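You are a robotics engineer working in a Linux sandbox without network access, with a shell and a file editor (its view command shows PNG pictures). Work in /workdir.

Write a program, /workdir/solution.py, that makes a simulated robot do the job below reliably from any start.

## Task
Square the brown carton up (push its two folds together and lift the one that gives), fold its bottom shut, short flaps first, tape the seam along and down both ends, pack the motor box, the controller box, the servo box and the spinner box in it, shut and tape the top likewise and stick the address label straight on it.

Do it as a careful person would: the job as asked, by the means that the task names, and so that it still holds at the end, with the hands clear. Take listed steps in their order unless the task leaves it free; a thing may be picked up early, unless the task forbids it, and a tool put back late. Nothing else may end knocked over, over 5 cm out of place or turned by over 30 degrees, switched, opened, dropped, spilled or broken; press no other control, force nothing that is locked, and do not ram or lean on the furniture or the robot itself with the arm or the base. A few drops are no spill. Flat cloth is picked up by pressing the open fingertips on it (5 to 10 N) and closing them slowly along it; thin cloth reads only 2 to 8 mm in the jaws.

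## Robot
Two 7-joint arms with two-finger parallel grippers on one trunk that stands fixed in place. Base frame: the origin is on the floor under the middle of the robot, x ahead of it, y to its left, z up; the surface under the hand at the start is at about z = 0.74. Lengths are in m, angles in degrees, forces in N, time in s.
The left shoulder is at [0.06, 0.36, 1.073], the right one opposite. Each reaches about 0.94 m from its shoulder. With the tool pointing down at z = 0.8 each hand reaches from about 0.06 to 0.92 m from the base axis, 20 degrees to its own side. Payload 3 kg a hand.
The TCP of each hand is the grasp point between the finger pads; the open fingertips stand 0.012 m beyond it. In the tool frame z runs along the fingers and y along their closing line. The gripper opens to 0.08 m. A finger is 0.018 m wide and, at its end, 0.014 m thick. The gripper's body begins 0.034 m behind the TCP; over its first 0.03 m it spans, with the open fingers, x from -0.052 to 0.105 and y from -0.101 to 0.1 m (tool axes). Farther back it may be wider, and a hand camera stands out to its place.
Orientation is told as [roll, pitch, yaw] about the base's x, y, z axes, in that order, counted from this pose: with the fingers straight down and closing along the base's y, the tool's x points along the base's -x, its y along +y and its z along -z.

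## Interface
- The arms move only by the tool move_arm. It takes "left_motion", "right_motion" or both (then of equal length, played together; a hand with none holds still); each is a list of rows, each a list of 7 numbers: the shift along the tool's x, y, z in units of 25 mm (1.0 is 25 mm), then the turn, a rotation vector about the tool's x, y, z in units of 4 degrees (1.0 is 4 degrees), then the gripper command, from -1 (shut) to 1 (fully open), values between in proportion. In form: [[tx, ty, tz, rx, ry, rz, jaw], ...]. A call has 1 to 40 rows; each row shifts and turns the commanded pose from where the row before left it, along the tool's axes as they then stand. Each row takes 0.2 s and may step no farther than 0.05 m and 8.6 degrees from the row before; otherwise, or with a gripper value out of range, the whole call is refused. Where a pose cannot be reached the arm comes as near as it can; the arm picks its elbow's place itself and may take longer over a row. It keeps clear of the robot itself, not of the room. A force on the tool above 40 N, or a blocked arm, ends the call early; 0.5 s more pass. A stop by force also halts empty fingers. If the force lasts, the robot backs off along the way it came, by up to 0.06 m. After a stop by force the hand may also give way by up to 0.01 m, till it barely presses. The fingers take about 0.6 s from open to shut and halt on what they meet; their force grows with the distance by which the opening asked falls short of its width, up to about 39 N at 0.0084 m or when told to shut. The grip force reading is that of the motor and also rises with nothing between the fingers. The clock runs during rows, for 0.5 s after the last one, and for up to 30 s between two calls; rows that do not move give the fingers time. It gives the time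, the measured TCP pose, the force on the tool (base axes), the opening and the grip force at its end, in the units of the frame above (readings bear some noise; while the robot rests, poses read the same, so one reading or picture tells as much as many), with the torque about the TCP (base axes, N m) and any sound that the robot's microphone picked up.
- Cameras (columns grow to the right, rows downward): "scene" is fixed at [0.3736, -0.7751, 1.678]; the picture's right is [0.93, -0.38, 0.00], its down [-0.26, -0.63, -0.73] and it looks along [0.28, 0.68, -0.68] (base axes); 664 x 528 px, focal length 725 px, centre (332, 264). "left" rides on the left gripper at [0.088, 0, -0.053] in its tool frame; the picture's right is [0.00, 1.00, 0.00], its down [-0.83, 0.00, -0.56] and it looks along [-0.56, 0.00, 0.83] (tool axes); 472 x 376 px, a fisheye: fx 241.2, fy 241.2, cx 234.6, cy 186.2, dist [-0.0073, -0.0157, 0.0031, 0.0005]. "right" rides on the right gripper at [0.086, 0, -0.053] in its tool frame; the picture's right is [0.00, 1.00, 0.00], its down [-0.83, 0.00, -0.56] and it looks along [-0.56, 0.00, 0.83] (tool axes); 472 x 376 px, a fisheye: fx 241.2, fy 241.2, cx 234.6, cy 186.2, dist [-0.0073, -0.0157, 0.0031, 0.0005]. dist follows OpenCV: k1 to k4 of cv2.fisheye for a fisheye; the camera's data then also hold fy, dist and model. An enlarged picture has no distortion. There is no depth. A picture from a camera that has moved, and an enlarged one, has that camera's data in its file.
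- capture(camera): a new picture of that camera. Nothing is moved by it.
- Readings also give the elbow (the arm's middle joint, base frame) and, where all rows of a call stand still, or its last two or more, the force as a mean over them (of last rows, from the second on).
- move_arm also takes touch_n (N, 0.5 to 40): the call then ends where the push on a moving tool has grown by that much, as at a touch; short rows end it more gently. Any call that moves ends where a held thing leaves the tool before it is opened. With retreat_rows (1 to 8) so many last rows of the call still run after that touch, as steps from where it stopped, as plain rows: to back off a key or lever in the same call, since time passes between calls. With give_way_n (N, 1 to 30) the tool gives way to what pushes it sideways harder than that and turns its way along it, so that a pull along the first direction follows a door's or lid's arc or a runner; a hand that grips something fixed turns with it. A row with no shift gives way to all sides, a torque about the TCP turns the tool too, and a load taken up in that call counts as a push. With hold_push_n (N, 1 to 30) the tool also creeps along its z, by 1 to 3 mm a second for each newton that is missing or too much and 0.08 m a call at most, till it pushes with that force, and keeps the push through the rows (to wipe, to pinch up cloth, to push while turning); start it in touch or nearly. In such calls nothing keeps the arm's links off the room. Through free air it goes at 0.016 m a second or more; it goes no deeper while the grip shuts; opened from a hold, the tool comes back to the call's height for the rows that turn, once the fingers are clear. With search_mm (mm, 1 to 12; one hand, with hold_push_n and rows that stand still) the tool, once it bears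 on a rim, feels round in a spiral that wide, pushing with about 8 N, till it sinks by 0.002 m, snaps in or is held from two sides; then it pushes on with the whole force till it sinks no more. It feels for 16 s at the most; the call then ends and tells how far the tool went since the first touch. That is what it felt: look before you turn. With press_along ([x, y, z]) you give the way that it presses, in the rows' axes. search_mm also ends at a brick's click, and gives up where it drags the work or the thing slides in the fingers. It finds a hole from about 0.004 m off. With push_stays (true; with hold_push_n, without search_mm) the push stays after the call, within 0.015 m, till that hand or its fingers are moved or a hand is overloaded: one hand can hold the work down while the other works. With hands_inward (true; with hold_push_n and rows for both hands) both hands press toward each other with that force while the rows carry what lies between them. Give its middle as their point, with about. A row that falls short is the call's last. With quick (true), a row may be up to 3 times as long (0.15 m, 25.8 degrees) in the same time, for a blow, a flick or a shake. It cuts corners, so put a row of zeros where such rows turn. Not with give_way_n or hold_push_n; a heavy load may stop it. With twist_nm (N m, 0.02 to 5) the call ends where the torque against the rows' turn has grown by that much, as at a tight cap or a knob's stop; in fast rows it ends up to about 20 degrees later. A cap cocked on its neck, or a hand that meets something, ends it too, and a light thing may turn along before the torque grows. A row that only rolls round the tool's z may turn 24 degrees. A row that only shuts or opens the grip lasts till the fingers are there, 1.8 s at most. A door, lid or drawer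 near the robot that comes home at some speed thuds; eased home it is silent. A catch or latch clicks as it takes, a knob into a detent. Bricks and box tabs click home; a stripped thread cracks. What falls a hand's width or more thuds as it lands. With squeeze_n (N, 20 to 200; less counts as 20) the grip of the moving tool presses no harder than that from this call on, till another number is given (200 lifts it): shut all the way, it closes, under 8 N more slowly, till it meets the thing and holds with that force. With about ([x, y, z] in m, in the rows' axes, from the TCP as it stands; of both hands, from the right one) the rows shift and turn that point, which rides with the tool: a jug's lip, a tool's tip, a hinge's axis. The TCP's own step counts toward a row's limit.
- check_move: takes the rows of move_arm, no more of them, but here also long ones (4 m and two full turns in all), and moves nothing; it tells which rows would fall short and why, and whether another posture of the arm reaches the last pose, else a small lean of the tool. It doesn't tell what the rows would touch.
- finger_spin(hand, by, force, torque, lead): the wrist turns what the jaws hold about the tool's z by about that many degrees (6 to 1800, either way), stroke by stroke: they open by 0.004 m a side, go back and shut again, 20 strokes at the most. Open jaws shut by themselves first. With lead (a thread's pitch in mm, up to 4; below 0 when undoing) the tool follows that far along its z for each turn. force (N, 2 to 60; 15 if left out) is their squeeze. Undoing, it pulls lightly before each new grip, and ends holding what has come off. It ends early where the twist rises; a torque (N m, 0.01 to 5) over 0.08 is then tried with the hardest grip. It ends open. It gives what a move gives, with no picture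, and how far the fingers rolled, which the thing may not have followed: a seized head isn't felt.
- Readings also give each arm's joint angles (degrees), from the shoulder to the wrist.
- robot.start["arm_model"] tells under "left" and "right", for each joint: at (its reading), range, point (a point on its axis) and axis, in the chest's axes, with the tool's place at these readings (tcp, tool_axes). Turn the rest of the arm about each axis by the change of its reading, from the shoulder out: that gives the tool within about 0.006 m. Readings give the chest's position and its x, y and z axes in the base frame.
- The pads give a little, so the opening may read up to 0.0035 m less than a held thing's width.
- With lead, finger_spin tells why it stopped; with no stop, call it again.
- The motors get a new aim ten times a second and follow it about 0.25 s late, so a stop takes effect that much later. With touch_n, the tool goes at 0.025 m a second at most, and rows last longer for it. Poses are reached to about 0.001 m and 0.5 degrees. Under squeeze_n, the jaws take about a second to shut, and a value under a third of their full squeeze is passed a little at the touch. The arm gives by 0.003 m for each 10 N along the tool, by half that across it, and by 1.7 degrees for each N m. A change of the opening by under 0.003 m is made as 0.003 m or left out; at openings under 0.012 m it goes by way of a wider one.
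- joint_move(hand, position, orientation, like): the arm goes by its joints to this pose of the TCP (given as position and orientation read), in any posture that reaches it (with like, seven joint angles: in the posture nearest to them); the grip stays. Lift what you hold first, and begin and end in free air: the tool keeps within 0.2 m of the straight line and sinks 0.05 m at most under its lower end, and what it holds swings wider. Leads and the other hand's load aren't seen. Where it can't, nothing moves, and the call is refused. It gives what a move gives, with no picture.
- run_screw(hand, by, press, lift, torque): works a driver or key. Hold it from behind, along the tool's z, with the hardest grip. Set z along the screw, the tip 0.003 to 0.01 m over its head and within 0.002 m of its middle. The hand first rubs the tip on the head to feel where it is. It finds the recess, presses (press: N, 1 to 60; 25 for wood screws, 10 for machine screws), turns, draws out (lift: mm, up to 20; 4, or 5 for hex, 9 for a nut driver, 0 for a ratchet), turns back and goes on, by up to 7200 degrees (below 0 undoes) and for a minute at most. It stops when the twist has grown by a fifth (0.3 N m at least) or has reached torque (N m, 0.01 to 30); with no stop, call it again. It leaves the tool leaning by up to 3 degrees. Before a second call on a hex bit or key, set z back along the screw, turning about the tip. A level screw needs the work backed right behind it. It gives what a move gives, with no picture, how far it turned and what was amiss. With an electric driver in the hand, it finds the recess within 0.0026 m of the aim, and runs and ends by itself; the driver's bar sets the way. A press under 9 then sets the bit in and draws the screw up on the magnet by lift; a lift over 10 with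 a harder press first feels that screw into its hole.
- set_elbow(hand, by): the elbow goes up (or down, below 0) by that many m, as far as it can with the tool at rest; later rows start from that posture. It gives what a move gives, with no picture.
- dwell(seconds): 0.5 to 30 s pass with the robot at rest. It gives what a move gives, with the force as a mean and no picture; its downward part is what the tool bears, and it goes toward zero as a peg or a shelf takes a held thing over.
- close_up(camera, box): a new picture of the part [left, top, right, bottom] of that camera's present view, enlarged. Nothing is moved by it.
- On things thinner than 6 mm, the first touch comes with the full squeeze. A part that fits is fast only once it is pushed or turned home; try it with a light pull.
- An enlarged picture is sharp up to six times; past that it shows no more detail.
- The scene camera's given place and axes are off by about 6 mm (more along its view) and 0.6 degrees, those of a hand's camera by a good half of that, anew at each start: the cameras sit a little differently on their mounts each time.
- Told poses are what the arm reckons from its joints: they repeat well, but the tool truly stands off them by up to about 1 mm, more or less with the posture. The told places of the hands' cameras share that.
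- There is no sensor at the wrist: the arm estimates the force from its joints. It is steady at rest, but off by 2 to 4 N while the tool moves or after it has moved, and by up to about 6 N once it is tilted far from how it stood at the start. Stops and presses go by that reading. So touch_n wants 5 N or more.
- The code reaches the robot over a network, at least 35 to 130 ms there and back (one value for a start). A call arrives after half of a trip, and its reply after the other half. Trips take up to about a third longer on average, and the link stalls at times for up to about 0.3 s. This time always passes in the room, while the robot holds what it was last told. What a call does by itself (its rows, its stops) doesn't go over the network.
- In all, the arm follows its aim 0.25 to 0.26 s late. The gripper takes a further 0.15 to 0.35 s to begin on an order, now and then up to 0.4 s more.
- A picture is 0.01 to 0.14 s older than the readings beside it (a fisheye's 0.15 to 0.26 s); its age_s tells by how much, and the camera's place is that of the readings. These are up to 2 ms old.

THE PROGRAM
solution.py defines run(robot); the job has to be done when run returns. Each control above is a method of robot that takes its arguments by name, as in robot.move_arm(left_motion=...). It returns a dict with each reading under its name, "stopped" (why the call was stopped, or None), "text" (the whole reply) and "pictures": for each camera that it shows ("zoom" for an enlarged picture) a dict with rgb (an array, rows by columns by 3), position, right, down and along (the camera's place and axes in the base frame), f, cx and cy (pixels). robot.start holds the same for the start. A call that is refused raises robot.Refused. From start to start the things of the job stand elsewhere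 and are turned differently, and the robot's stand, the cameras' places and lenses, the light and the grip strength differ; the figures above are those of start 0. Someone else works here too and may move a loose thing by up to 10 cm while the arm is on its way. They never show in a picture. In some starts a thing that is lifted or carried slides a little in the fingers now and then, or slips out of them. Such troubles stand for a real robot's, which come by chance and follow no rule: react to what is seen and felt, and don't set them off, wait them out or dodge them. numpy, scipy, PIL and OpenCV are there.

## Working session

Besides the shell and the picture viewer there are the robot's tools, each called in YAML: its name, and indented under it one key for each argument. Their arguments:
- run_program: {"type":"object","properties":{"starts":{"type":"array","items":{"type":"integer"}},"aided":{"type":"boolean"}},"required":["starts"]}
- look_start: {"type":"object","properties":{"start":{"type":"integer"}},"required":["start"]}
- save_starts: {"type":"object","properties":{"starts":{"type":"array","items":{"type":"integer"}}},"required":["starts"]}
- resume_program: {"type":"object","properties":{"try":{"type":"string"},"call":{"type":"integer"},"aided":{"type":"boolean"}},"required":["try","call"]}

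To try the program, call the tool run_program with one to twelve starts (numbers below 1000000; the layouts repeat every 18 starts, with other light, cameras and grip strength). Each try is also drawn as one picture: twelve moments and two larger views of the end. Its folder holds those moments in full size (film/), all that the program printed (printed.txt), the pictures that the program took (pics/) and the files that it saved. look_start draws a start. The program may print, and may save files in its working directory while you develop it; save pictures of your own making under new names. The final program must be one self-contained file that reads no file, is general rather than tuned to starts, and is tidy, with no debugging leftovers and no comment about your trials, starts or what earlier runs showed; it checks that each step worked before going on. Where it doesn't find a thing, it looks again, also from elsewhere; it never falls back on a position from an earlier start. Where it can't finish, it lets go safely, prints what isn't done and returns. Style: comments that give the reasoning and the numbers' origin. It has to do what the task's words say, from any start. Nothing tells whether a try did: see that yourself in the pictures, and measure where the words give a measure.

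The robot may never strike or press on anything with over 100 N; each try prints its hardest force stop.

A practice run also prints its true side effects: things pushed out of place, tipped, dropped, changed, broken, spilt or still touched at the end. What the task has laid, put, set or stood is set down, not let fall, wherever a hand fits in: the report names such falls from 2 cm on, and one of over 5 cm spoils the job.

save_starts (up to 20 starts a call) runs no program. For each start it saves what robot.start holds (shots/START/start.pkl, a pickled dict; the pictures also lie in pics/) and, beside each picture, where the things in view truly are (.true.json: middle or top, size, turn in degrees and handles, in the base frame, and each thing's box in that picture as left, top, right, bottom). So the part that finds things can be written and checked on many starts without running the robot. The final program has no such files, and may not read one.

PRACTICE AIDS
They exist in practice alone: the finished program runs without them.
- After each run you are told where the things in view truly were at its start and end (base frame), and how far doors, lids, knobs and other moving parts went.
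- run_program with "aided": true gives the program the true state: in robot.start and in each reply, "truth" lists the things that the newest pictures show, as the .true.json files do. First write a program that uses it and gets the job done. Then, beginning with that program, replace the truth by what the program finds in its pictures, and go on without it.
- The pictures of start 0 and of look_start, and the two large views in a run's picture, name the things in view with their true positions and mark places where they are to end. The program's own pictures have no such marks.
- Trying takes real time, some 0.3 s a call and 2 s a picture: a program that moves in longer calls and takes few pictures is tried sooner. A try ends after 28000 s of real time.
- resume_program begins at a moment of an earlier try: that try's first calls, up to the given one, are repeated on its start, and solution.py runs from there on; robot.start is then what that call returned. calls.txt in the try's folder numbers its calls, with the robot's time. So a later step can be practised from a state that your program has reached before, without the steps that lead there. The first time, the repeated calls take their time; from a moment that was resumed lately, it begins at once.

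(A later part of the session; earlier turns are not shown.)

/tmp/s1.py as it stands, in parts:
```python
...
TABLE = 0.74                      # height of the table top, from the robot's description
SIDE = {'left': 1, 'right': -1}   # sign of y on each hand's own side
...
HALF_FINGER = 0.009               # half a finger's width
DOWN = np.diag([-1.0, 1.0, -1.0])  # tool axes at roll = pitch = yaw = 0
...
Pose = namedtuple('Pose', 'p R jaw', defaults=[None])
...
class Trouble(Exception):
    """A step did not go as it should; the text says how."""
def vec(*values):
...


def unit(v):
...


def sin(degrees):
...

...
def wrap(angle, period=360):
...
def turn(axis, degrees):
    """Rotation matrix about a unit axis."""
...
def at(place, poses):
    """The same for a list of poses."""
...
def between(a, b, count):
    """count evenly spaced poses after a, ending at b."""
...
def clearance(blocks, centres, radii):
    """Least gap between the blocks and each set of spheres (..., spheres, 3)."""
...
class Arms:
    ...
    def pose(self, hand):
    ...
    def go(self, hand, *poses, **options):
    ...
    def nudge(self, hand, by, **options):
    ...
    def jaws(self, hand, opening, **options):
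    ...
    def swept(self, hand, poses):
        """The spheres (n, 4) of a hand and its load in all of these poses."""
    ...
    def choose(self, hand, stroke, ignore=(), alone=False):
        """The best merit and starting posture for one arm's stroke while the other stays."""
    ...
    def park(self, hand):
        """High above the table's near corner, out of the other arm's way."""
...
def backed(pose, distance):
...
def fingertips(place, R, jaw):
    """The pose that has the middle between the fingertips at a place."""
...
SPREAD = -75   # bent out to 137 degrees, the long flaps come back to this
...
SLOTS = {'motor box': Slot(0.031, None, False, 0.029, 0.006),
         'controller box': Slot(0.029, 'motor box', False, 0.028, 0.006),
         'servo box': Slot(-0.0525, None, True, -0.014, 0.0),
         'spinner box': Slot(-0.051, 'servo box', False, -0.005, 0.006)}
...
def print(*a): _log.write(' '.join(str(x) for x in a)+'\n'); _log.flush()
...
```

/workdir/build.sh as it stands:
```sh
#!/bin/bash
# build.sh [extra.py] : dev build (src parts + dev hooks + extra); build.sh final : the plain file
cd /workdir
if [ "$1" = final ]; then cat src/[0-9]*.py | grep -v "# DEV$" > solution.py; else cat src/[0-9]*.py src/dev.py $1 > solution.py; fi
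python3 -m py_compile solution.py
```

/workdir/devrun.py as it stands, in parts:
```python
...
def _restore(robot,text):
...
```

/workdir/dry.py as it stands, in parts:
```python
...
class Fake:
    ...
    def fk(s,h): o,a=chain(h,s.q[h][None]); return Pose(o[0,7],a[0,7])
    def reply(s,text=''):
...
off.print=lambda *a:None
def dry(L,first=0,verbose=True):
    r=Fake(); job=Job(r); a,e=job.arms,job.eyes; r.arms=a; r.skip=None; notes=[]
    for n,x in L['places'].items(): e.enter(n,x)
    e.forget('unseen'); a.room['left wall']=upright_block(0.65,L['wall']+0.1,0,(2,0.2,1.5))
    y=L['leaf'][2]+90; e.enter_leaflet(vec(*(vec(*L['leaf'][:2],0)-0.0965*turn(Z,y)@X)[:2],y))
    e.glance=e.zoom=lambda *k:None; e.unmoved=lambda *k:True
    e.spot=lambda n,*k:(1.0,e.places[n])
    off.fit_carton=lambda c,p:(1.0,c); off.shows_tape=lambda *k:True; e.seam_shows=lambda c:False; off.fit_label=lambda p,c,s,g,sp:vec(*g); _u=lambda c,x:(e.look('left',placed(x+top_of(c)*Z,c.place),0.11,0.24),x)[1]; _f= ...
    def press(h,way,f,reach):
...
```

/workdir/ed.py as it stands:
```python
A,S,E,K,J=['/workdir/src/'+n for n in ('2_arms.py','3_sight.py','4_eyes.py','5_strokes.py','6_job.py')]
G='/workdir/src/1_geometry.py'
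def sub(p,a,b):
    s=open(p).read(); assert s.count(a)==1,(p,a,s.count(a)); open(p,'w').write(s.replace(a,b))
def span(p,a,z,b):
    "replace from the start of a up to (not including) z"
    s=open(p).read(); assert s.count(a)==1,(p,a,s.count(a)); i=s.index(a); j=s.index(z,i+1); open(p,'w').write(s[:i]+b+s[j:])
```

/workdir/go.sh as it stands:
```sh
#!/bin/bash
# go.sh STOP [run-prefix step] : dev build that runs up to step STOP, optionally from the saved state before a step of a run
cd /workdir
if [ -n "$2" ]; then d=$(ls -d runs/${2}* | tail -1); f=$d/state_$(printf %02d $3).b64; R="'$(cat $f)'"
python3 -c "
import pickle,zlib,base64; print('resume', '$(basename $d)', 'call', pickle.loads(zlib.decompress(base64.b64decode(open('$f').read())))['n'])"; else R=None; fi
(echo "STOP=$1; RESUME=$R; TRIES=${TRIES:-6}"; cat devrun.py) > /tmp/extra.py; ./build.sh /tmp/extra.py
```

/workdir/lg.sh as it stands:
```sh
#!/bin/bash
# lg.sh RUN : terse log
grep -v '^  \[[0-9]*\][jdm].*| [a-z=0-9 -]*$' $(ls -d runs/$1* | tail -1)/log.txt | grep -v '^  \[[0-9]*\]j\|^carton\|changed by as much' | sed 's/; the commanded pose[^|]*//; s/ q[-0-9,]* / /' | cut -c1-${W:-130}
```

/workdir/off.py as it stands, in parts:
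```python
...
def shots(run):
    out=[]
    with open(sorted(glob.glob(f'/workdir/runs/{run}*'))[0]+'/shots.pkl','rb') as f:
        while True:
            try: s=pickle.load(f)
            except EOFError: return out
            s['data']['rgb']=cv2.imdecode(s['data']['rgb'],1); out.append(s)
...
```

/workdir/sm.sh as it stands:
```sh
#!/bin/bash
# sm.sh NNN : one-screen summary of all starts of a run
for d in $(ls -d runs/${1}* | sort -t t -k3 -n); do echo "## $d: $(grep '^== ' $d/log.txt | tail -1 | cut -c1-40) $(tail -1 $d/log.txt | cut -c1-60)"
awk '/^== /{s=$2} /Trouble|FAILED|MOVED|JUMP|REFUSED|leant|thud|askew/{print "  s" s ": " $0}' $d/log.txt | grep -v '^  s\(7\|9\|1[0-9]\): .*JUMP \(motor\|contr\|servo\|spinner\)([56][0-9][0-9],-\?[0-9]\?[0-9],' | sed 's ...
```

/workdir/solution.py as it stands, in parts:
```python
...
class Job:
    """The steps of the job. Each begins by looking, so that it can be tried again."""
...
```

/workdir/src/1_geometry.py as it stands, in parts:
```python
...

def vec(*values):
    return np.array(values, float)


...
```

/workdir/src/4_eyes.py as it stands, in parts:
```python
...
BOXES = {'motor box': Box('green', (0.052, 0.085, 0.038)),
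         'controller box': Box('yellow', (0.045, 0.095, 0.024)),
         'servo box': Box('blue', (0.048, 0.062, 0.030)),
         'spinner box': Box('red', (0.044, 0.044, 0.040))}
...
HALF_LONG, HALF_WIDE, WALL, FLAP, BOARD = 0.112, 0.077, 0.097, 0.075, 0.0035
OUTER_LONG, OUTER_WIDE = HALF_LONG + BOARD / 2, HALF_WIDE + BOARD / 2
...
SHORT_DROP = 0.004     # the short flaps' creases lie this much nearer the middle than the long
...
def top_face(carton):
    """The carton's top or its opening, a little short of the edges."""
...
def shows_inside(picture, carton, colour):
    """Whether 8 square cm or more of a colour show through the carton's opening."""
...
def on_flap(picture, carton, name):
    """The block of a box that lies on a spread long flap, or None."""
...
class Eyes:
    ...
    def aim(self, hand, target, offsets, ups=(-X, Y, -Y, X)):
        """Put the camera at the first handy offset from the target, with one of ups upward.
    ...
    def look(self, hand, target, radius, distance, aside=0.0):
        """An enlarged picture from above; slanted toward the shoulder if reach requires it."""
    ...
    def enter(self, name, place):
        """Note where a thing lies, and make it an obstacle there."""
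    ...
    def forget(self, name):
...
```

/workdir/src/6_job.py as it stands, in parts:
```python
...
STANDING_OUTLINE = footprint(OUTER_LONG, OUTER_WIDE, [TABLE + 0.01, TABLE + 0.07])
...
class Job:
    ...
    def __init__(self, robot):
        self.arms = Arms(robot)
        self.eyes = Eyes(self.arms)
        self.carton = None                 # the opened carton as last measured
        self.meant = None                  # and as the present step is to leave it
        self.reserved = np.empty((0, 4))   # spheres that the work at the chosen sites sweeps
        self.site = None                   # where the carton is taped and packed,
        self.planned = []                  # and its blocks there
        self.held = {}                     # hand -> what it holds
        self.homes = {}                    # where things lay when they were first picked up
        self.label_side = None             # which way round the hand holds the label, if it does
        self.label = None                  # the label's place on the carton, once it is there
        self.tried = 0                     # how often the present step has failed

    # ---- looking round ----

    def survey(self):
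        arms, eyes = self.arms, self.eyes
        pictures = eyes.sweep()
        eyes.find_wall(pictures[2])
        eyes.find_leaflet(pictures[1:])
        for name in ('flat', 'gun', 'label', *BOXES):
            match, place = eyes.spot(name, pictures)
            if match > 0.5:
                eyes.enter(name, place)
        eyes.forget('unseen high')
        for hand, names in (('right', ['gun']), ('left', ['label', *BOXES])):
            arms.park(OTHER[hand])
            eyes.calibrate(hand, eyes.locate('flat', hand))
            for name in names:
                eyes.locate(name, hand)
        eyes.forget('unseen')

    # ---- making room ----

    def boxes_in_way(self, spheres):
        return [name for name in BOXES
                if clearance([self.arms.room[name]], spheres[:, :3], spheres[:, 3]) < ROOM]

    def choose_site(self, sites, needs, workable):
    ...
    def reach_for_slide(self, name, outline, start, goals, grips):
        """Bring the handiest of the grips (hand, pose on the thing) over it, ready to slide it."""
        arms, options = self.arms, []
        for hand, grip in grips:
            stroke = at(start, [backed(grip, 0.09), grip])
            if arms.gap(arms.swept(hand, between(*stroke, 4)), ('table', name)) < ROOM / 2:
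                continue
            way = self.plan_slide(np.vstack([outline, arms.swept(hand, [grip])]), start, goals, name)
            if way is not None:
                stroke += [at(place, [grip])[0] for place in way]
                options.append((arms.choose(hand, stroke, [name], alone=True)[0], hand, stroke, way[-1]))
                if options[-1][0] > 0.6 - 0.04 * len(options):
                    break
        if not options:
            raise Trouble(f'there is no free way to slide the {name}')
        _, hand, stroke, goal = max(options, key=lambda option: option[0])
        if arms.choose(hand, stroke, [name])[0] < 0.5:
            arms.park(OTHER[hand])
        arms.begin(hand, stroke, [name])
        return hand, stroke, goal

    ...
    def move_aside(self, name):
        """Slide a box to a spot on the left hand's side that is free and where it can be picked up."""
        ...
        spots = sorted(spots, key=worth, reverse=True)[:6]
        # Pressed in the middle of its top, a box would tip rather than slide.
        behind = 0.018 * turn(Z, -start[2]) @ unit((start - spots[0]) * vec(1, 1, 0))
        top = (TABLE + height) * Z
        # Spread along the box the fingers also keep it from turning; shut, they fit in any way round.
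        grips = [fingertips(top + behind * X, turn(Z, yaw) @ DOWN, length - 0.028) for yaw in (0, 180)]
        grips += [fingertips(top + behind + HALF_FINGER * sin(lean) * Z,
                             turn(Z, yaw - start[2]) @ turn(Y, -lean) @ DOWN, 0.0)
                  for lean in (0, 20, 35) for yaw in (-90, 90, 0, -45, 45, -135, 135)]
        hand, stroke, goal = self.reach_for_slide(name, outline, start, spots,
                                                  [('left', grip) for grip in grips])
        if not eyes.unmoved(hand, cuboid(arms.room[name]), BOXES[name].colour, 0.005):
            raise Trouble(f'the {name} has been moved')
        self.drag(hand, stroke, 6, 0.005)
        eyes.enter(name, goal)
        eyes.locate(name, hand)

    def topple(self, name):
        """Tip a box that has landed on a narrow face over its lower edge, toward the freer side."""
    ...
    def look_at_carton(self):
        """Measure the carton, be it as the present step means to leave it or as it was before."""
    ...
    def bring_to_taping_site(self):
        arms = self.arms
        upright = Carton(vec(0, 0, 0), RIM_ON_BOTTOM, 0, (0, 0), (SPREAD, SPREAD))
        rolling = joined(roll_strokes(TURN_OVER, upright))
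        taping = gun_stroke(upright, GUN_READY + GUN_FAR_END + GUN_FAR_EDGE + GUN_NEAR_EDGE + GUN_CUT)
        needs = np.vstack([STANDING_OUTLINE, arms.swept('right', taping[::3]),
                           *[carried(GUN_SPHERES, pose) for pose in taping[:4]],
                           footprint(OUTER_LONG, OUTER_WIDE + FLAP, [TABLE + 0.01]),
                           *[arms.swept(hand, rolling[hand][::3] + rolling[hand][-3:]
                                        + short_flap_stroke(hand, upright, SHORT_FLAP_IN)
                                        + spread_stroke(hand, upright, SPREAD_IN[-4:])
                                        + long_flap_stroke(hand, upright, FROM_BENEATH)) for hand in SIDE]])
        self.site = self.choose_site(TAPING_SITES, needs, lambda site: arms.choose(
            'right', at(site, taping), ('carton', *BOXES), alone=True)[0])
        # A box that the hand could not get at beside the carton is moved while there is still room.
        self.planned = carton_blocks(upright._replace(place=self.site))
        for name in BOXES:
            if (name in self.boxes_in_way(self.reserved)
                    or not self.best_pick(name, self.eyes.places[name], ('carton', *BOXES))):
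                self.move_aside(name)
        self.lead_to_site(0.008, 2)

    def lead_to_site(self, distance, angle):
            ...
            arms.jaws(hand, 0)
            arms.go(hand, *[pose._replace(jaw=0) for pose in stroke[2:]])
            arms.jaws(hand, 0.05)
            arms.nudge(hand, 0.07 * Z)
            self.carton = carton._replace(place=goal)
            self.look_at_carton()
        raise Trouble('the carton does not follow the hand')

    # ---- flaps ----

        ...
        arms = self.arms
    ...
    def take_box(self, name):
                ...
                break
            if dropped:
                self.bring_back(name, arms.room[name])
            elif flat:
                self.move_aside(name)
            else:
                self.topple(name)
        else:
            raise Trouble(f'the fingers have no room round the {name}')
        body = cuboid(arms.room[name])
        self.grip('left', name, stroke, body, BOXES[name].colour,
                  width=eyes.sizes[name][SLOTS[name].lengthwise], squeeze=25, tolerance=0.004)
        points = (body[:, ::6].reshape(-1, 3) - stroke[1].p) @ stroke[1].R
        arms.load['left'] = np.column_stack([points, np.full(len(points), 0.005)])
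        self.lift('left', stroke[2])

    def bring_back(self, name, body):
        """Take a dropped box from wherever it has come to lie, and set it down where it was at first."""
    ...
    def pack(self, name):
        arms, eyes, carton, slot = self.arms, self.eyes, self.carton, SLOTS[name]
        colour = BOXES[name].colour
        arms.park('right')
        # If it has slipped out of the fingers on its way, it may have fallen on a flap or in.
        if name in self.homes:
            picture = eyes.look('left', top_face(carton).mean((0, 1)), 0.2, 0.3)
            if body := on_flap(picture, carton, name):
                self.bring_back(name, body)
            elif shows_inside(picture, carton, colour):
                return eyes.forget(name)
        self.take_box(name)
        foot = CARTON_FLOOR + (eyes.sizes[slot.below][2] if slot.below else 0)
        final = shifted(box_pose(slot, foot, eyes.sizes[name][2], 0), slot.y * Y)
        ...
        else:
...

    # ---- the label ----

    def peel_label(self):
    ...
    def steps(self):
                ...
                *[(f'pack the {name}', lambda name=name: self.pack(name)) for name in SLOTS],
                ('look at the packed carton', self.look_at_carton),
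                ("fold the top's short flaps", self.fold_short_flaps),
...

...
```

```bash
cd /workdir; cat > st.py <<'EOF'
# st.py: load(run, step) -> Job restored offline on a fake robot
import re
src=open('/workdir/dry.py').read()
exec(src[:src.index('def dry(')])
class _D: pass
off.DEV=_D(); exec(open('/workdir/devrun.py').read(),off.__dict__); import base64 as _b; off.base64=_b
def load(run,step):
    r=Fake(); d=sorted(glob.glob(f'/workdir/runs/{run}*'))[-1]
    job,_=off._restore(r,open(f'{d}/state_{step:02d}.b64').read()); r.arms=job.arms
    for h in SIDE: job.arms.aim[h]=r.fk(h)._replace(jaw=0.08); 
    job.arms.reading=r.reply()
    for h in ('right','left'): job.arms.park(h)
    return job
EOF
cat > t13.py <<'EOF'
from st import *
job=load('090_start24',12); a,e=job.arms,job.eyes; name='spinner box'
print(job.carton.place, job.site, list(a.room))
start=vec(0.716,0.135,223.6); e.enter(name,start); top=(TABLE+0.04)*Z
for lean in (0,20,35,50):
  for flip in (0,1):
    out=[]
    for yaw in (-90,90,0,-45,45,-135,135,180):
        g=fingertips(top+HALF_FINGER*sin(lean)*Z,turn(Z,yaw-start[2])@turn(Y,-lean)@DOWN@turn(Z,90*flip),0.0)
        st=at(start,[backed(g,0.09),g]); sp=a.swept('left',between(*st,4))
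        gaps={k:float(clearance([b],sp[:,:3],sp[:,3])) for k,b in a.room.items() if k not in('table',name)}
        k=min(gaps,key=gaps.get); out.append(f'{yaw}:{gaps[k]*1e3:.0f}{k[:1]}{k[-1]}/{a.choose("left",st,[name],alone=True)[0]:.1f}')
    print(lean,flip,' '.join(out))
EOF
python3 t13.py
```

```text
Traceback (most recent call last):
  File "/workdir/t13.py", line 2, in <module>
    job=load('090_start24',12); a,e=job.arms,job.eyes; name='spinner box'
  File "/workdir/st.py", line 12, in load
    for h in ('right','left'): job.arms.park(h)
                               ~~~~~~~~~~~~~^^^
  File "/workdir/src/2_arms.py", line 326, in park
    self.begin(hand, [Pose(vec(0.45, 0.33 * SIDE[hand], 1.1), DOWN)])
    ~~~~~~~~~~^^^^^^^^^^^^^^^^^^^^^^^^^^^^^^^^^^^^^^^^^^^^^^^^^^^^^^^
  File "/workdir/src/2_arms.py", line 294, in begin
    self.arrive({hand: stroke})
    ~~~~~~~~~~~^^^^^^^^^^^^^^^^
  File "/workdir/src/2_arms.py", line 298, in arrive
    self.move({hand: [stroke[0]] * 3 for hand, stroke in strokes.items()})
    ~~~~~~~~~^^^^^^^^^^^^^^^^^^^^^^^^^^^^^^^^^^^^^^^^^^^^^^^^^^^^^^^^^^^^^
  File "/workdir/src/2_arms.py", line 152, in move
    reply = self.call('move_arm', **motions, **options)
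  File "/workdir/src/2_arms.py", line 118, in call
    reply = getattr(self.robot, control)(**arguments)
  File "<string>", line 31, in move_arm
AttributeError: 'Fake' object has no attribute 'skip'
```

```bash
cd /workdir; sed -i 's/r.arms=job.arms$/r.arms=job.arms; r.skip=None/' st.py; python3 t13.py
```

```text
[ 0.6126 -0.0215 -7.2181] [ 0.61 -0.03 -6.  ] ['table', 'mast', 'left column', 'right column', 'left wall', 'leaflet', 'far wall', 'feeder', 'label', 'spinner box', 'gun handle', 'gun roll', 'gun nose', 'carton 0', 'carton 1', 'carton 2', 'carton 3', 'carton 4']
0 0 -90:-24c3/0.5 90:-13c3/0.5 0:-23c3/0.6 -45:-24c3/0.5 45:-16c3/-0.0 -135:-24c3/0.5 135:-24c3/0.5 180:-23c3/0.5
0 1 -90:-23c3/0.5 90:-23c3/0.6 0:-24c3/0.5 -45:-24c3/0.5 45:-24c3/0.5 -135:-24c3/0.5 135:-16c3/-0.0 180:-13c3/0.5
20 0 -90:-12c3/0.9 90:-34c0/-0.2 0:-23c3/0.2 -45:-21c3/0.3 45:-21c0/0.2 -135:-17c3/0.9 135:-23c3/0.4 180:-18c3/0.4
20 1 -90:-18c3/0.9 90:-33c0/0.0 0:-22c3/0.4 -45:-22c3/0.7 45:-25c3/0.1 -135:-20c3/0.7 135:-17c3/-0.4 180:-10c3/0.4
35 0 -90:8c3/0.9 90:-40c0/-0.6 0:-24c3/-0.2 -45:-22c3/0.4 45:-36c0/-0.1 -135:-1c3/0.6 135:-24c3/-1.0 180:-16c3/-1.0
35 1 -90:-9c3/0.8 90:-44c0/-0.6 0:-24c3/-0.0 -45:-11c3/0.8 45:-32c0/-0.3 -135:-8c3/0.3 135:-16c3/-1.0 180:-5c3/-1.0
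50 0 -90:28c3/0.9 90:-40c0/-1.0 0:-24c3/-0.6 -45:-18c3/0.6 45:-52c0/-0.8 -135:7fr/-1.0 135:-30c0/-1.0 180:-5c3/-1.0
50 1 -90:10c3/-0.0 90:-44c0/-1.0 0:-23c3/-0.4 -45:2c3/0.4 45:-51c0/-0.7 -135:3fr/-1.0 135:-22c0/-1.0 180:-4lt/-1.0
```

```bash
cd /workdir; python3 - <<'EOF'
from ed import *
sub(G,'''def vec(*values):''','''class Hemmed(Trouble):
    """No hand can get at a thing, or it has no free way."""


def vec(*values):''')
sub(J,"raise Trouble(f'there is no free way to slide the {name}')","raise Hemmed(f'there is no free way to slide the {name}')")
sub(J,"for lean in (0, 20, 35) for yaw in (-90, 90, 0, -45, 45, -135, 135)]","for lean in (0, 20, 35, 50) for yaw in (-90, 90, 0, -45, 45, -135, 135)]")
span(J,"        self.lead_to_site(0.008, 2)\n","    # ---- flaps ----",'''        self.planned = []
        self.lead_to_site(0.008, 2)

    def lead(self, goals):
        """Pinch an upright flap and lead the open carton to one of some places."""
        arms, carton = self.arms, self.carton
        reach = FLAP - 0.015
        if carton.long[0] > SPREAD / 2:
            grips = [('left', Pose(vec(0, OUTER_WIDE - reach * sin(carton.long[0]), carton.rim + reach),
                                   DOWN, 0.05))]
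        else:
            grips = [(hand, Pose(vec(-OUTER_LONG, 0, carton.rim - SHORT_DROP + reach), turn(Z, yaw) @ DOWN, 0.05))
                     for hand in SIDE for yaw in (90, -90)]
        hand, stroke, goal = self.reach_for_slide('carton', STANDING_OUTLINE, carton.place, goals, grips)
        arms.go(hand, stroke[1], step=0.02)
        arms.jaws(hand, 0, squeeze_n=200)
        arms.go(hand, *[pose._replace(jaw=0) for pose in stroke[2:]])
        arms.jaws(hand, 0.05)
        arms.nudge(hand, 0.07 * Z)
        self.carton = carton._replace(place=goal)
        self.look_at_carton()

    def lead_to_site(self, distance, angle):
        """Lead the carton till it is this near to its site."""
        for _ in range(4):
            off = self.carton.place - self.site
            if np.linalg.norm(off[:2]) < distance and abs(wrap(off[2])) < angle:
                return
            self.lead([self.site])
        raise Trouble('the carton does not follow the hand')

''')
sub(J,'''            if dropped:
                self.bring_back(name, arms.room[name])
            elif flat:
                self.move_aside(name)
            else:
                self.topple(name)
''','''            try:
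                if dropped:
                    self.bring_back(name, arms.room[name])
                elif flat:
                    self.move_aside(name)
                else:
                    self.topple(name)
            except Hemmed:
                # It has got under a flap or close to a wall, so the carton has to give way.
                away = 0.08 * unit((self.carton.place - place) * vec(1, 1, 0))
                self.lead([self.carton.place + turn(Z, aside) @ away for aside in (0, 30, -30)])
                arms.park('right')
''')
sub(J,'''        arms, eyes, carton, slot = self.arms, self.eyes, self.carton, SLOTS[name]
        colour = BOXES[name].colour
''','''        arms, eyes, slot, colour = self.arms, self.eyes, SLOTS[name], BOXES[name].colour
''')
sub(J,'''            picture = eyes.look('left', top_face(carton).mean((0, 1)), 0.2, 0.3)
            if body := on_flap(picture, carton, name):
                self.bring_back(name, body)
            elif shows_inside(picture, carton, colour):
                return eyes.forget(name)
        self.take_box(name)
''','''            picture = eyes.look('left', top_face(self.carton).mean((0, 1)), 0.2, 0.3)
            if body := on_flap(picture, self.carton, name):
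                self.bring_back(name, body)
            elif shows_inside(picture, self.carton, colour):
                return eyes.forget(name)
        self.take_box(name)
        carton = self.carton
''')
sub(J,"('look at the packed carton', self.look_at_carton),","('set the packed carton straight', self.straighten),")
sub(J,'''    # ---- the label ----
''','''    def straighten(self):
        """Packing shifts the carton by a centimetre or so; any more is undone for the gun's sake."""
        self.look_at_carton()
        self.lead_to_site(0.025, 5)

    # ---- the label ----
''')
EOF
grep -n "squeeze_n" src/*.py | cut -c1-120; ./lg.sh 090_start23 | sed -n '/^== 18/,/^== 20/p' | head -30
```

```text
src/6_job.py:463:        arms.jaws(hand, 0, squeeze_n=200)
src/6_job.py:520:        arms.jaws(hand, 0, squeeze_n=squeeze)
src/6_job.py:574:        arms.jaws('right', 0, squeeze_n=20)
src/6_job.py:595:        arms.jaws('right', 0, squeeze_n=20)
src/6_job.py:747:        arms.jaws('left', 0, squeeze_n=25)
src/6_job.py:816:        arms.jaws('left', 0, squeeze_n=20)
== 18 stick the label on (after call 627, t=1038.4, real 528)
spot label 0.85 [0.867 0.238 0.125] err 1.8,-3.4,0.1
  [645]m L 828,238,836 F0,1,-2 w12  |  label(867,241,823,y-90,t0)
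  [646]m L 828,237,836 F-1,0,-0 w0  |  label(870,241,825,y-90,t5)
  [647]m L 822,238,845 F1,-0,-1 w0  |  label(864,241,830,y-90,t17)
  [648]m L 768,238,936 F0,1,-1 w0  |  label(802,241,906,y-90,t42)
  [653]m L 607,4,931 F-1,-0,-1 w1  |  label(634,6,894,y-93,t55)
fit_label [ 0.0018  0.0042 -0.2497  4.6582] 0.9996458827054562 0.8924302788844621
  [658]m L 608,40,917 F-1,1,1 w1  |  label(635,42,880,y-93,t55)
  [659]m L 576,43,864 F3,-1,0 w1  | C=608,-70,790,y177,t90 label(616,44,851,y-93,t0)
  [660]m L 582,41,867 F1,-1,-2 w15  | C=609,-71,790,y177,t90 label@l(-4,-19,37)
  [661]d  |  label(620,43,851,y-93,t15)
  [662]m L 562,42,870 F2,0,-0 w15  |  label(600,45,852,y-93,t16)
  [663]m L 532,44,908 F1,-1,-2 w15  | kt=90 label(559,47,871,y-93,t45)
  [671]d  |  label(650,61,962,y179,t87)
fit_label [ 0.0024  0.0293 -0.1838] 0.019399212274410674 0.10192307692307692
label_on None ([0.65, 0.061, 0.962], 179.0, 87)
Trouble: the label is not on the carton.
  [676]d  |  label(523,141,1043,y125,t90)
fit_label [0.0033 0.0276 6.9539] 0.06496725084085679 0.2548262548262548
label_on None ([0.638, 0.062, 0.963], 178.0, 86)
  [686]m L 657,57,1007 F1,0,1 w1  |  label(639,55,963,y178,t86)
  [693]m L 610,6,931 F0,1,-0 w1  |  label(637,-2,893,y-101,t55)
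fit_label [  0.0039   0.0018 -12.5041   5.0647] 1.0 0.8956884561891516
  [700]m L 608,40,918 F2,0,-1 w1  |  label(636,43,880,y-93,t55)
  [701]m L 577,41,865 F2,-0,2 w1  | C=608,-70,790,y177,t90 label(618,44,852,y-93,t1)
  [702]m L 582,41,869 F0,0,-1 w13  |  label@l(3,-16,37)
  [703]d  |  label(618,44,851,y-92,t1)
  [704]m L 562,42,871 F2,0,-1 w13  | C=606,-70,790,y177,t90 motor(609,38,762,y-2,t0) controller(608,34,793,y178,t0) label(609,45,8
fit_label [-0.0029  0.038   0.3904] 1.0 1.0
```

```bash
cd /workdir; ./go.sh 13 090_start24 12
```

```text
resume 090_start24 call 522
```

resume_program:
  try: "090_start24"
  call: 522
  aided: true

```text
start 24: the program ran to its end; ended at 924 s after 90 calls; force stops 0; side effects: none; picture: runs/091_start24/film.png
truly, at the start (base frame, m): motor box middle [0.636, 0.189, 0.759], turned 162.0 degrees; brown carton inside top [0.687, -0.015, 0.818], turned -151.0 degrees; controller box middle [0.635, 0.364, 0.752], turned 169.0 degrees; servo box middle [0.807, 0.161, 0.755], turned -153.0 degrees; spinner box middle [0.72, 0.227, 0.76], turned 134.0 degrees; address label middle [0.867, 0.337, 0.815], turned -109.0 degrees; brown carton back wall middle [0.575, -0.124, 0.751], turned to 178.0 degrees (shut 90.0, open 0.0); brown carton right wall middle [0.544, -0.141, 0.744], turned to 2.0 degrees (shut 90.0, open 0.0); brown carton right top flap middle [0.584, -0.213, 0.744], turned to -0.0 degrees (shut 90.0, open 0.0); brown carton back top flap middle [0.617, -0.2, 0.751], turned to 0.0 degrees (shut 90.0, open 0.0); brown carton right bottom flap middle [0.505, -0.069, 0.744], turned to -0.0 degrees (shut 90.0, open 0.0); brown carton back bottom flap middle [0.534, -0.048, 0.751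], turned to 0.0 degrees (shut 90.0, open 0.0); brown carton front top flap middle [0.748, -0.128, 0.742], turned to 0.0 degrees (shut 90.0, open 0.0); brown carton front bottom flap middle [0.666, 0.024, 0.742], turned to 0.0 degrees (shut 90.0, open 0.0); brown carton left wall middle [0.738, -0.035, 0.748], turned to 2.0 degrees (shut 90.0, open 0.0); brown carton left top flap middle [0.777, -0.108, 0.748], turned to 0.0 degrees (shut 90.0, open 0.0)
truly, at the end (base frame, m): brown carton middle [0.606, -0.098, 0.79], turned 173.0 degrees; motor box middle [0.617, 0.01, 0.763], turned -7.0 degrees; controller box middle [0.615, 0.004, 0.794], turned 174.0 degrees; servo box middle [0.607, -0.072, 0.759], turned 83.0 degrees; spinner box middle [0.606, -0.074, 0.794], turned 174.0 degrees; address label middle [0.867, 0.337, 0.815], turned -109.0 degrees; brown carton right top flap middle [0.5, -0.008, 0.872], turned to -0.0 degrees (shut 90.0, open 0.0); brown carton front top flap middle [0.601, -0.135, 0.848], turned to -75.3 degrees (shut 90.0, open 0.0); brown carton back top flap middle [0.622, 0.092, 0.848], turned to -74.8 degrees (shut 90.0, open 0.0); brown carton back wall middle [0.617, 0.055, 0.79], turned to 92.5 degrees (shut 90.0, open 0.0); brown carton right wall middle [0.5, -0.008, 0.79], turned to 87.5 degrees (shut 90.0, open 0.0); brown carton left top flap middle [0.723, -0.034, 0.872], turned to 0.0 degrees (shut 90.0, open 0.0); brown carton right bottom flap middle [0.538, -0.011, 0.75], turned to 96.9 degrees (shut 90.0, open 0.0); brown carton front bottom flap middle [0.61, -0.06, 0.742], turned to 90.3 degrees (shut 90.0, open 0.0); brown carton back bottom flap middle [0.613, 0.017, 0.742], turned to 90.3 degrees (shut 90.0, open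 0.0); brown carton left wall middle [0.723, -0.034, 0.79], turned to 87.5 degrees (shut 90.0, open 0.0)
truly, parts that move: brown carton back wall turns from 90 (shut) to 0 (open) degrees: 178 at the start, 45 to 178 on the way, 92.5 at the end; brown carton right wall turns from 90 (shut) to 0 (open) degrees: 2 at the start, 2 to 135 on the way, 87.5 at the end; brown carton right top flap turns from 90 (shut) to 0 (open) degrees: -0 at the start, -0 to -0 on the way, -0 at the end; brown carton back top flap turns from 90 (shut) to 0 (open) degrees: 0 at the start, -136.6 to 1.8 on the way, -74.8 at the end; brown carton right bottom flap turns from 90 (shut) to 0 (open) degrees: -0 at the start, -0 to 172 on the way, 96.9 at the end; brown carton back bottom flap turns from 90 (shut) to 0 (open) degrees: 0 at the start, -0.3 to 90.7 on the way, 90.3 at the end; brown carton front top flap turns from 90 (shut) to 0 (open) degrees: 0 at the start, -137.5 to 0.9 on the way, -75.3 at the end; brown carton front bottom flap turns from 90 (shut) to 0 (open) degrees: 0 at the start, 0 to 90.6 on the way, 90.3 at the end
```

```bash
cd /workdir; ./lg.sh 091 | head -30; ./go.sh 17 090_start24 12; cat >> solution.py <<'EOF'
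def _no(s,name): raise Hemmed('test')
Job.move_aside=_no
EOF
```

```text
== 12 pack the spinner box (after call 522, t=806.1, real 0)
spot spinner box 0.00  
spot spinner box 0.90 [  0.714   0.132 132.343] err -1.5,-3.1,-1.7
spot spinner box 0.00  
spot spinner box 0.92 [ 0.713  0.132 42.824] err -1.5,-2.8,-1.2
spot spinner box 0.99 [  0.717   0.133 313.277] err 1.6,-1.8,-0.7
spot spinner box 0.98 [  0.716   0.135 223.629] err 1.4,0.2,-0.4
  [576]m L 695,210,794 F2,-1,6 w0  |  spinner(694,215,760,y133,t0)
spot spinner box 0.98 [  0.695   0.217 312.392] err 2.3,-0.2,-0.6
spot spinner box 0.99 [  0.695   0.217 222.39 ] err 2.1,-0.1,-0.6
  [593]m L 698,220,924 F2,1,-1 w43  |  spinner@l(2,-0,15)
  [599]m L 606,-67,808 F0,2,3 w43  |  servo@l(-8,-2,48)
  [600]m L 606,-67,806 F-2,0,1 w60  |  servo@l(-7,-2,46) spinner@l(4,-1,13)
  [601]m L 608,-53,977 F0,2,-2 w60  |  servo(607,-72,759,y83,t0) spinner(606,-74,794,y174,t0)
inside red 28.9
== 13 set the packed carton straight (after call 603, t=912.6, real 45)
END 612 923.9 real 49
resume 090_start24 call 522
```

resume_program:
  try: "090_start24"
  call: 522
  aided: true

```text
start 24: the program ran to its end; ended at 1067 s after 200 calls; force stops 0; side effects: none; picture: runs/092_start24/film.png
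truly, at the start (base frame, m): motor box middle [0.636, 0.189, 0.759], turned 162.0 degrees; brown carton inside top [0.687, -0.015, 0.818], turned -151.0 degrees; controller box middle [0.635, 0.364, 0.752], turned 169.0 degrees; servo box middle [0.807, 0.161, 0.755], turned -153.0 degrees; spinner box middle [0.72, 0.227, 0.76], turned 134.0 degrees; address label middle [0.867, 0.337, 0.815], turned -109.0 degrees; brown carton back wall middle [0.575, -0.124, 0.751], turned to 178.0 degrees (shut 90.0, open 0.0); brown carton right wall middle [0.544, -0.141, 0.744], turned to 2.0 degrees (shut 90.0, open 0.0); brown carton right top flap middle [0.584, -0.213, 0.744], turned to -0.0 degrees (shut 90.0, open 0.0); brown carton back top flap middle [0.617, -0.2, 0.751], turned to 0.0 degrees (shut 90.0, open 0.0); brown carton right bottom flap middle [0.505, -0.069, 0.744], turned to -0.0 degrees (shut 90.0, open 0.0); brown carton back bottom flap middle [0.534, -0.048, 0.751], turned to 0.0 degrees (shut 90.0, open 0.0); brown carton front top flap middle [0.748, -0.128, 0.742], turned to 0.0 degrees (shut 90.0, open 0.0); brown carton front bottom flap middle [0.666, 0.024, 0.742], turned to 0.0 degrees (shut 90.0, open 0.0); brown carton left wall middle [0.738, -0.035, 0.748], turned to 2.0 degrees (shut 90.0, open 0.0); brown carton left top flap middle [0.777, -0.108, 0.748], turned to 0.0 degrees (shut 90.0, open 0.0)
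truly, at the end (base frame, m): brown carton middle [0.599, -0.266, 0.79], turned 169.0 degrees; motor box middle [0.62, -0.162, 0.763], turned -13.0 degrees; brown carton inside top [0.614, -0.19, 0.748], turned 169.0 degrees; controller box middle [0.617, -0.167, 0.794], turned 168.0 degrees; servo box middle [0.602, -0.24, 0.759], turned 79.0 degrees; spinner box middle [0.715, 0.135, 0.76], turned 134.0 degrees; address label middle [0.867, 0.337, 0.815], turned -109.0 degrees; brown carton right top flap middle [0.501, -0.168, 0.872], turned to 0.0 degrees (shut 90.0, open 0.0); brown carton front top flap middle [0.592, -0.302, 0.848], turned to -75.2 degrees (shut 90.0, open 0.0); brown carton right wall middle [0.501, -0.168, 0.79], turned to 87.5 degrees (shut 90.0, open 0.0); brown carton left top flap middle [0.721, -0.212, 0.872], turned to 0.0 degrees (shut 90.0, open 0.0); brown carton right bottom flap middle [0.539, -0.174, 0.75], turned to 96.9 degrees (shut 90.0, open 0.0); brown carton back top flap middle [0.63, -0.078, 0.848], turned to -74.7 degrees (shut 90.0, open 0.0); brown carton front bottom flap middle [0.607, -0.228, 0.742], turned to 90.3 degrees (shut 90.0, open 0.0); brown carton back wall middle [0.623, -0.114, 0.79], turned to 92.5 degrees (shut 90.0, open 0.0); brown carton left wall middle [0.721, -0.212, 0.79], turned to 87.5 degrees (shut 90.0, open 0.0)
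truly, parts that move: brown carton back wall turns from 90 (shut) to 0 (open) degrees: 178 at the start, 92.5 to 178 on the way, 92.5 at the end; brown carton right wall turns from 90 (shut) to 0 (open) degrees: 2 at the start, 2 to 87.5 on the way, 87.5 at the end; brown carton right top flap turns from 90 (shut) to 0 (open) degrees: -0 at the start, -0.1 to 0.1 on the way, 0 at the end; brown carton back top flap turns from 90 (shut) to 0 (open) degrees: 0 at the start, -74.8 to 0 on the way, -74.7 at the end; brown carton right bottom flap turns from 90 (shut) to 0 (open) degrees: -0 at the start, -0 to 96.9 on the way, 96.9 at the end; brown carton back bottom flap turns from 90 (shut) to 0 (open) degrees: 0 at the start, 0 to 90.3 on the way, 90.3 at the end; brown carton front top flap turns from 90 (shut) to 0 (open) degrees: 0 at the start, -75.4 to 0 on the way, -75.2 at the end; brown carton front bottom flap turns from 90 (shut) to 0 (open) degrees: 0 at the start, 0 to 90.4 on the way, 90.3 at the end
```

```bash
cd /workdir; ./lg.sh 092 | sed -n '1,/^== 14/p' | head -40; N=10 ./sm.sh 092
```

```text
== 12 pack the spinner box (after call 522, t=806.1, real 0)
spot spinner box 0.00  
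spot spinner box 0.92 [  0.714   0.132 222.134] err -1.4,-3.2,-1.9
spot spinner box 0.00  
spot spinner box 0.91 [  0.713   0.132 313.798] err -1.5,-2.7,-0.2
spot spinner box 0.98 [  0.717   0.133 223.283] err 1.5,-2.3,-0.7
  [565]m L 499,-7,894 F-0,2,-0 w3  | C=601,-103,790,y170,t90 motor(618,2,763,y-11,t0) controller(615,-3,794,y170,t0) servo(602,-77
[566]m L 495,-87,894 F2,4,1 w3  | C=596,-182,790,y171,t90 JUMP motor(612,-77,763,y-11,t0) JUMP controller(610,-82,794,y171,t0) JUM
  [567]m L 494,-87,894 F-1,3,0 w50  | C=595,-182,790,y171,t90
spot spinner box 0.99 [  0.716   0.135 313.384] err 1.3,-0.1,-0.6
  [596]m L 494,-88,894 F1,4,-0 w3  | C=591,-187,790,y168,t90 motor(613,-83,763,y-14,t0) controller(610,-88,794,y168,t0) servo(594,
[597]m L 501,-168,894 F0,5,-0 w3  | C=599,-266,790,y169,t90 JUMP motor(620,-162,763,y-13,t0) JUMP controller(617,-167,794,y168,t0)
spot spinner box 0.99 [  0.716   0.135 223.555] err 1.3,-0.1,-0.4
Trouble: the left arm has no posture for its next stroke.
spot spinner box 0.99 [  0.716   0.135 223.493] err 1.4,0.1,-0.5
Trouble: the left arm has no posture for its next stroke.
spot spinner box 0.99 [  0.716   0.135 223.509] err 1.2,-0.3,-0.5
Trouble: the left arm has no posture for its next stroke.
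spot spinner box 0.98 [  0.716   0.135 313.556] err 1.3,-0.1,-0.4
Trouble: the left arm has no posture for its next stroke.
spot spinner box 0.99 [  0.716   0.135 313.561] err 1.3,-0.0,-0.4
Trouble: the left arm has no posture for its next stroke.
spot spinner box 0.99 [  0.716   0.135 223.433] err 1.3,-0.4,-0.6
Trouble: the left arm has no posture for its next stroke.
FAILED Trouble('6 attempts have failed') 
END 722 1066.7 real 95
## runs/092_start24: == 12 pack the spinner box (after call 5 END 722 1066.7 real 95
  s12: [597]m L 501,-168,894 F0,5,-0 w3  | C=599,-266,790,y169,t90 JUMP motor(620,-162,763,y-13,t0) JUMP controller(617,-167,794,y168,t0) JUMP servo(6
  s12: Trouble: the left arm has no posture for its next stroke.
  s12: FAILED Trouble('6 attempts have failed') 
```

```bash
cd /workdir; python3 - <<'EOF'
from ed import *
sub(J,'''            grips = [(hand, Pose(vec(-OUTER_LONG, 0, carton.rim - SHORT_DROP + reach), turn(Z, yaw) @ DOWN, 0.05))
                     for hand in SIDE for yaw in (90, -90)]
''','''            grips = [(hand, Pose(vec(-OUTER_LONG, 0, carton.rim - SHORT_DROP + reach),
                                 turn(Z, yaw - carton.shear) @ DOWN, 0.05))
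                     for hand in SIDE for yaw in (90, -90)]
''')
EOF
./go.sh 17 090_start24 12; cat >> solution.py <<'EOF'
def _no(s,name):
    s.planned=[]; raise Hemmed('test')
Job.move_aside=_no
EOF
```

```text
resume 090_start24 call 522
```

resume_program:
  try: "090_start24"
  call: 522
  aided: true

```text
start 24: the program ran to its end; ended at 1162 s after 233 calls; force stops 0; side effects: none; picture: runs/093_start24/film.png
truly, at the start (base frame, m): motor box middle [0.636, 0.189, 0.759], turned 162.0 degrees; brown carton inside top [0.687, -0.015, 0.818], turned -151.0 degrees; controller box middle [0.635, 0.364, 0.752], turned 169.0 degrees; servo box middle [0.807, 0.161, 0.755], turned -153.0 degrees; spinner box middle [0.72, 0.227, 0.76], turned 134.0 degrees; address label middle [0.867, 0.337, 0.815], turned -109.0 degrees; brown carton back wall middle [0.575, -0.124, 0.751], turned to 178.0 degrees (shut 90.0, open 0.0); brown carton right wall middle [0.544, -0.141, 0.744], turned to 2.0 degrees (shut 90.0, open 0.0); brown carton right top flap middle [0.584, -0.213, 0.744], turned to -0.0 degrees (shut 90.0, open 0.0); brown carton back top flap middle [0.617, -0.2, 0.751], turned to 0.0 degrees (shut 90.0, open 0.0); brown carton right bottom flap middle [0.505, -0.069, 0.744], turned to -0.0 degrees (shut 90.0, open 0.0); brown carton back bottom flap middle [0.534, -0.048, 0.751], turned to 0.0 degrees (shut 90.0, open 0.0); brown carton front top flap middle [0.748, -0.128, 0.742], turned to 0.0 degrees (shut 90.0, open 0.0); brown carton front bottom flap middle [0.666, 0.024, 0.742], turned to 0.0 degrees (shut 90.0, open 0.0); brown carton left wall middle [0.738, -0.035, 0.748], turned to 2.0 degrees (shut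 90.0, open 0.0); brown carton left top flap middle [0.777, -0.108, 0.748], turned to 0.0 degrees (shut 90.0, open 0.0)
truly, at the end (base frame, m): brown carton middle [0.602, -0.106, 0.79], turned 174.0 degrees; motor box middle [0.612, 0.001, 0.763], turned -6.0 degrees; brown carton inside top [0.611, -0.029, 0.748], turned 174.0 degrees; controller box middle [0.61, -0.005, 0.794], turned 176.0 degrees; servo box middle [0.603, -0.079, 0.758], turned 83.0 degrees; spinner box middle [0.602, -0.081, 0.793], turned 174.0 degrees; address label middle [0.867, 0.337, 0.815], turned -109.0 degrees; brown carton left top flap middle [0.681, -0.039, 0.828], turned to 99.5 degrees (shut 90.0, open 0.0); brown carton right top flap middle [0.534, -0.019, 0.829], turned to 97.5 degrees (shut 90.0, open 0.0); brown carton front top flap middle [0.606, -0.068, 0.838], turned to 90.5 degrees (shut 90.0, open 0.0); brown carton back top flap middle [0.609, 0.01, 0.838], turned to 90.5 degrees (shut 90.0, open 0.0); brown carton right wall middle [0.496, -0.017, 0.79], turned to 87.5 degrees (shut 90.0, open 0.0); brown carton left wall middle [0.719, -0.041, 0.79], turned to 87.5 degrees (shut 90.0, open 0.0); brown carton back wall middle [0.613, 0.048, 0.79], turned to 92.5 degrees (shut 90.0, open 0.0); brown carton left bottom flap middle [0.681, -0.039, 0.749], turned to 95.1 degrees (shut 90.0, open 0.0); brown carton right bottom flap middle [0.534, -0.019, 0.75], turned to 96.4 degrees (shut 90.0, open 0.0)
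truly, parts that move: brown carton back wall turns from 90 (shut) to 0 (open) degrees: 178 at the start, 92.5 to 178 on the way, 92.5 at the end; brown carton right wall turns from 90 (shut) to 0 (open) degrees: 2 at the start, 2 to 87.5 on the way, 87.5 at the end; brown carton right top flap turns from 90 (shut) to 0 (open) degrees: -0 at the start, -0.3 to 168.4 on the way, 97.5 at the end; brown carton back top flap turns from 90 (shut) to 0 (open) degrees: 0 at the start, -74.8 to 90.5 on the way, 90.5 at the end; brown carton right bottom flap turns from 90 (shut) to 0 (open) degrees: -0 at the start, -0 to 96.9 on the way, 96.4 at the end; brown carton back bottom flap turns from 90 (shut) to 0 (open) degrees: 0 at the start, 0 to 90.3 on the way, 90 at the end; brown carton front top flap turns from 90 (shut) to 0 (open) degrees: 0 at the start, -75.4 to 90.6 on the way, 90.5 at the end; brown carton front bottom flap turns from 90 (shut) to 0 (open) degrees: 0 at the start, 0 to 90.4 on the way, 90 at the end
```

```bash
cd /workdir; ./lg.sh 093 | sed -n '6,/^== 14/p' | cut -c1-100 | head -30; N=10 ./sm.sh 093
```

```text
spot spinner box 0.98 [  0.716   0.133 223.436] err 1.4,-2.3,-0.6
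  [562]m L 500,-7,894 F2,2,0 w3  | C=605,-98,790,y173,t90
[563]m L 455,-73,894 F2,1,-2 w3  | C=560,-164,790,y173,t90 JUMP motor(572,-56,763,y-7,t0) JUMP contr
spot spinner box 0.98 [  0.716   0.135 223.59 ] err 1.4,-0.1,-0.4
  [587]m L 720,138,924 F0,2,-0 w43  |  spinner@l(4,0,15)
  [592]m L 561,-133,859 F0,3,-1 w43  | C=560,-165,790,y173,t90
  [593]m L 561,-133,807 F0,4,2 w43  |  servo@l(-8,-1,48)
  [595]m L 563,-118,977 F1,2,0 w60  |  servo(561,-138,759,y83,t0) spinner(560,-140,794,y173,t0)
inside red 28.6
== 13 set the packed carton straight (after call 597, t=901.6, real 39)
[617]m L 496,-19,893 F0,0,1 w3  | C=603,-107,790,y174,t90 JUMP motor(613,1,763,y-7,t0) JUMP controll
== 14 fold the top's short flaps (after call 629, t=945.0, real 54)
## runs/093_start24: == 17 put the gun in its place (after ca END 755 1161.6 real 174
```

```bash
cd /workdir; ./drop.py 081_start17 9 11 "{'servo box':(0.62,0.33,0.81,-72),'motor box':(0.62,0.33,0.835,-78)}"; cat >> solution.py <<'EOF'
_pk=Job.pack
def _pk2(s,n): s.planned=[]; return _pk(s,n)
Job.pack=_pk2
EOF
```

```text
resume 081_start17 call 344
```

resume_program:
  try: "081_start17"
  call: 344
  aided: true

```text
start 17: the program ran to its end; ended at 999 s after 289 calls; force stops 0; side effects: none; picture: runs/094_start17/film.png
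truly, at the start (base frame, m): brown carton middle [0.593, 0.048, 0.742], turned -72.0 degrees; motor box middle [0.538, 0.244, 0.759], turned -178.0 degrees; brown carton inside top [0.553, 0.035, 0.818], turned -72.0 degrees; controller box middle [0.748, 0.262, 0.752], turned 102.0 degrees; servo box middle [0.483, 0.365, 0.755], turned 113.0 degrees; spinner box middle [0.701, 0.409, 0.76], turned 132.0 degrees; address label middle [0.87, 0.296, 0.815], turned -60.0 degrees; brown carton back wall middle [0.64, -0.094, 0.751], turned to 178.0 degrees (shut 90.0, open 0.0); brown carton back bottom flap middle [0.558, -0.121, 0.751], turned to 0.0 degrees (shut 90.0, open 0.0); brown carton front bottom flap middle [0.511, 0.021, 0.742], turned to 0.0 degrees (shut 90.0, open 0.0); brown carton left wall middle [0.582, 0.081, 0.748], turned to 2.0 degrees (shut 90.0, open 0.0); brown carton right wall middle [0.651, -0.128, 0.744], turned to 2.0 degrees (shut 90.0, open 0.0); brown carton left bottom flap middle [0.503, 0.055, 0.748], turned to 0.0 degrees (shut 90.0, open 0.0); brown carton right bottom flap middle [0.572, -0.154, 0.744], turned to -0.0 degrees (shut 90.0, open 0.0); brown carton back top flap middle [0.722, -0.067, 0.751], turned to 0.0 degrees (shut 90.0, open 0.0); brown carton front top flap middle [0.675, 0.075, 0.742], turned to 0.0 degrees (shut 90.0, open 0.0)
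truly, at the end (base frame, m): brown carton middle [0.588, -0.076, 0.79], turned 177.0 degrees; motor box middle [0.591, 0.031, 0.763], turned 177.0 degrees; controller box middle [0.59, 0.028, 0.794], turned 177.0 degrees; servo box middle [0.587, -0.048, 0.759], turned -93.0 degrees; spinner box middle [0.701, 0.409, 0.76], turned 132.0 degrees; address label middle [0.87, 0.296, 0.815], turned -60.0 degrees; brown carton left top flap middle [0.701, -0.005, 0.872], turned to 0.0 degrees (shut 90.0, open 0.0); brown carton right top flap middle [0.478, 0.006, 0.872], turned to -0.0 degrees (shut 90.0, open 0.0); brown carton front top flap middle [0.586, -0.113, 0.847], turned to -76.1 degrees (shut 90.0, open 0.0); brown carton back top flap middle [0.592, 0.115, 0.847], turned to -75.7 degrees (shut 90.0, open 0.0); brown carton back wall middle [0.591, 0.078, 0.79], turned to 92.2 degrees (shut 90.0, open 0.0); brown carton left wall middle [0.701, -0.005, 0.79], turned to 87.8 degrees (shut 90.0, open 0.0); brown carton right wall middle [0.478, 0.007, 0.79], turned to 87.8 degrees (shut 90.0, open 0.0); brown carton front bottom flap middle [0.59, -0.038, 0.742], turned to 90.4 degrees (shut 90.0, open 0.0); brown carton left bottom flap middle [0.663, -0.004, 0.75], turned to 96.0 degrees (shut 90.0, open 0.0); brown carton right bottom flap middle [0.516, 0.006, 0.75], turned to 97.0 degrees (shut 90.0, open 0.0)
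truly, parts that move: brown carton back wall turns from 90 (shut) to 0 (open) degrees: 178 at the start, 92.2 to 178 on the way, 92.2 at the end; brown carton back bottom flap turns from 90 (shut) to 0 (open) degrees: 0 at the start, 0 to 90.4 on the way, 90.4 at the end; brown carton front bottom flap turns from 90 (shut) to 0 (open) degrees: 0 at the start, 0 to 90.4 on the way, 90.4 at the end; brown carton left wall turns from 90 (shut) to 0 (open) degrees: 2 at the start, 2 to 87.8 on the way, 87.8 at the end; brown carton right wall turns from 90 (shut) to 0 (open) degrees: 2 at the start, 2 to 87.8 on the way, 87.8 at the end; brown carton left bottom flap turns from 90 (shut) to 0 (open) degrees: 0 at the start, 0 to 96 on the way, 96 at the end; brown carton right bottom flap turns from 90 (shut) to 0 (open) degrees: -0 at the start, -0 to 97.1 on the way, 97 at the end; brown carton back top flap turns from 90 (shut) to 0 (open) degrees: 0 at the start, -75.8 to 0 on the way, -75.7 at the end
```

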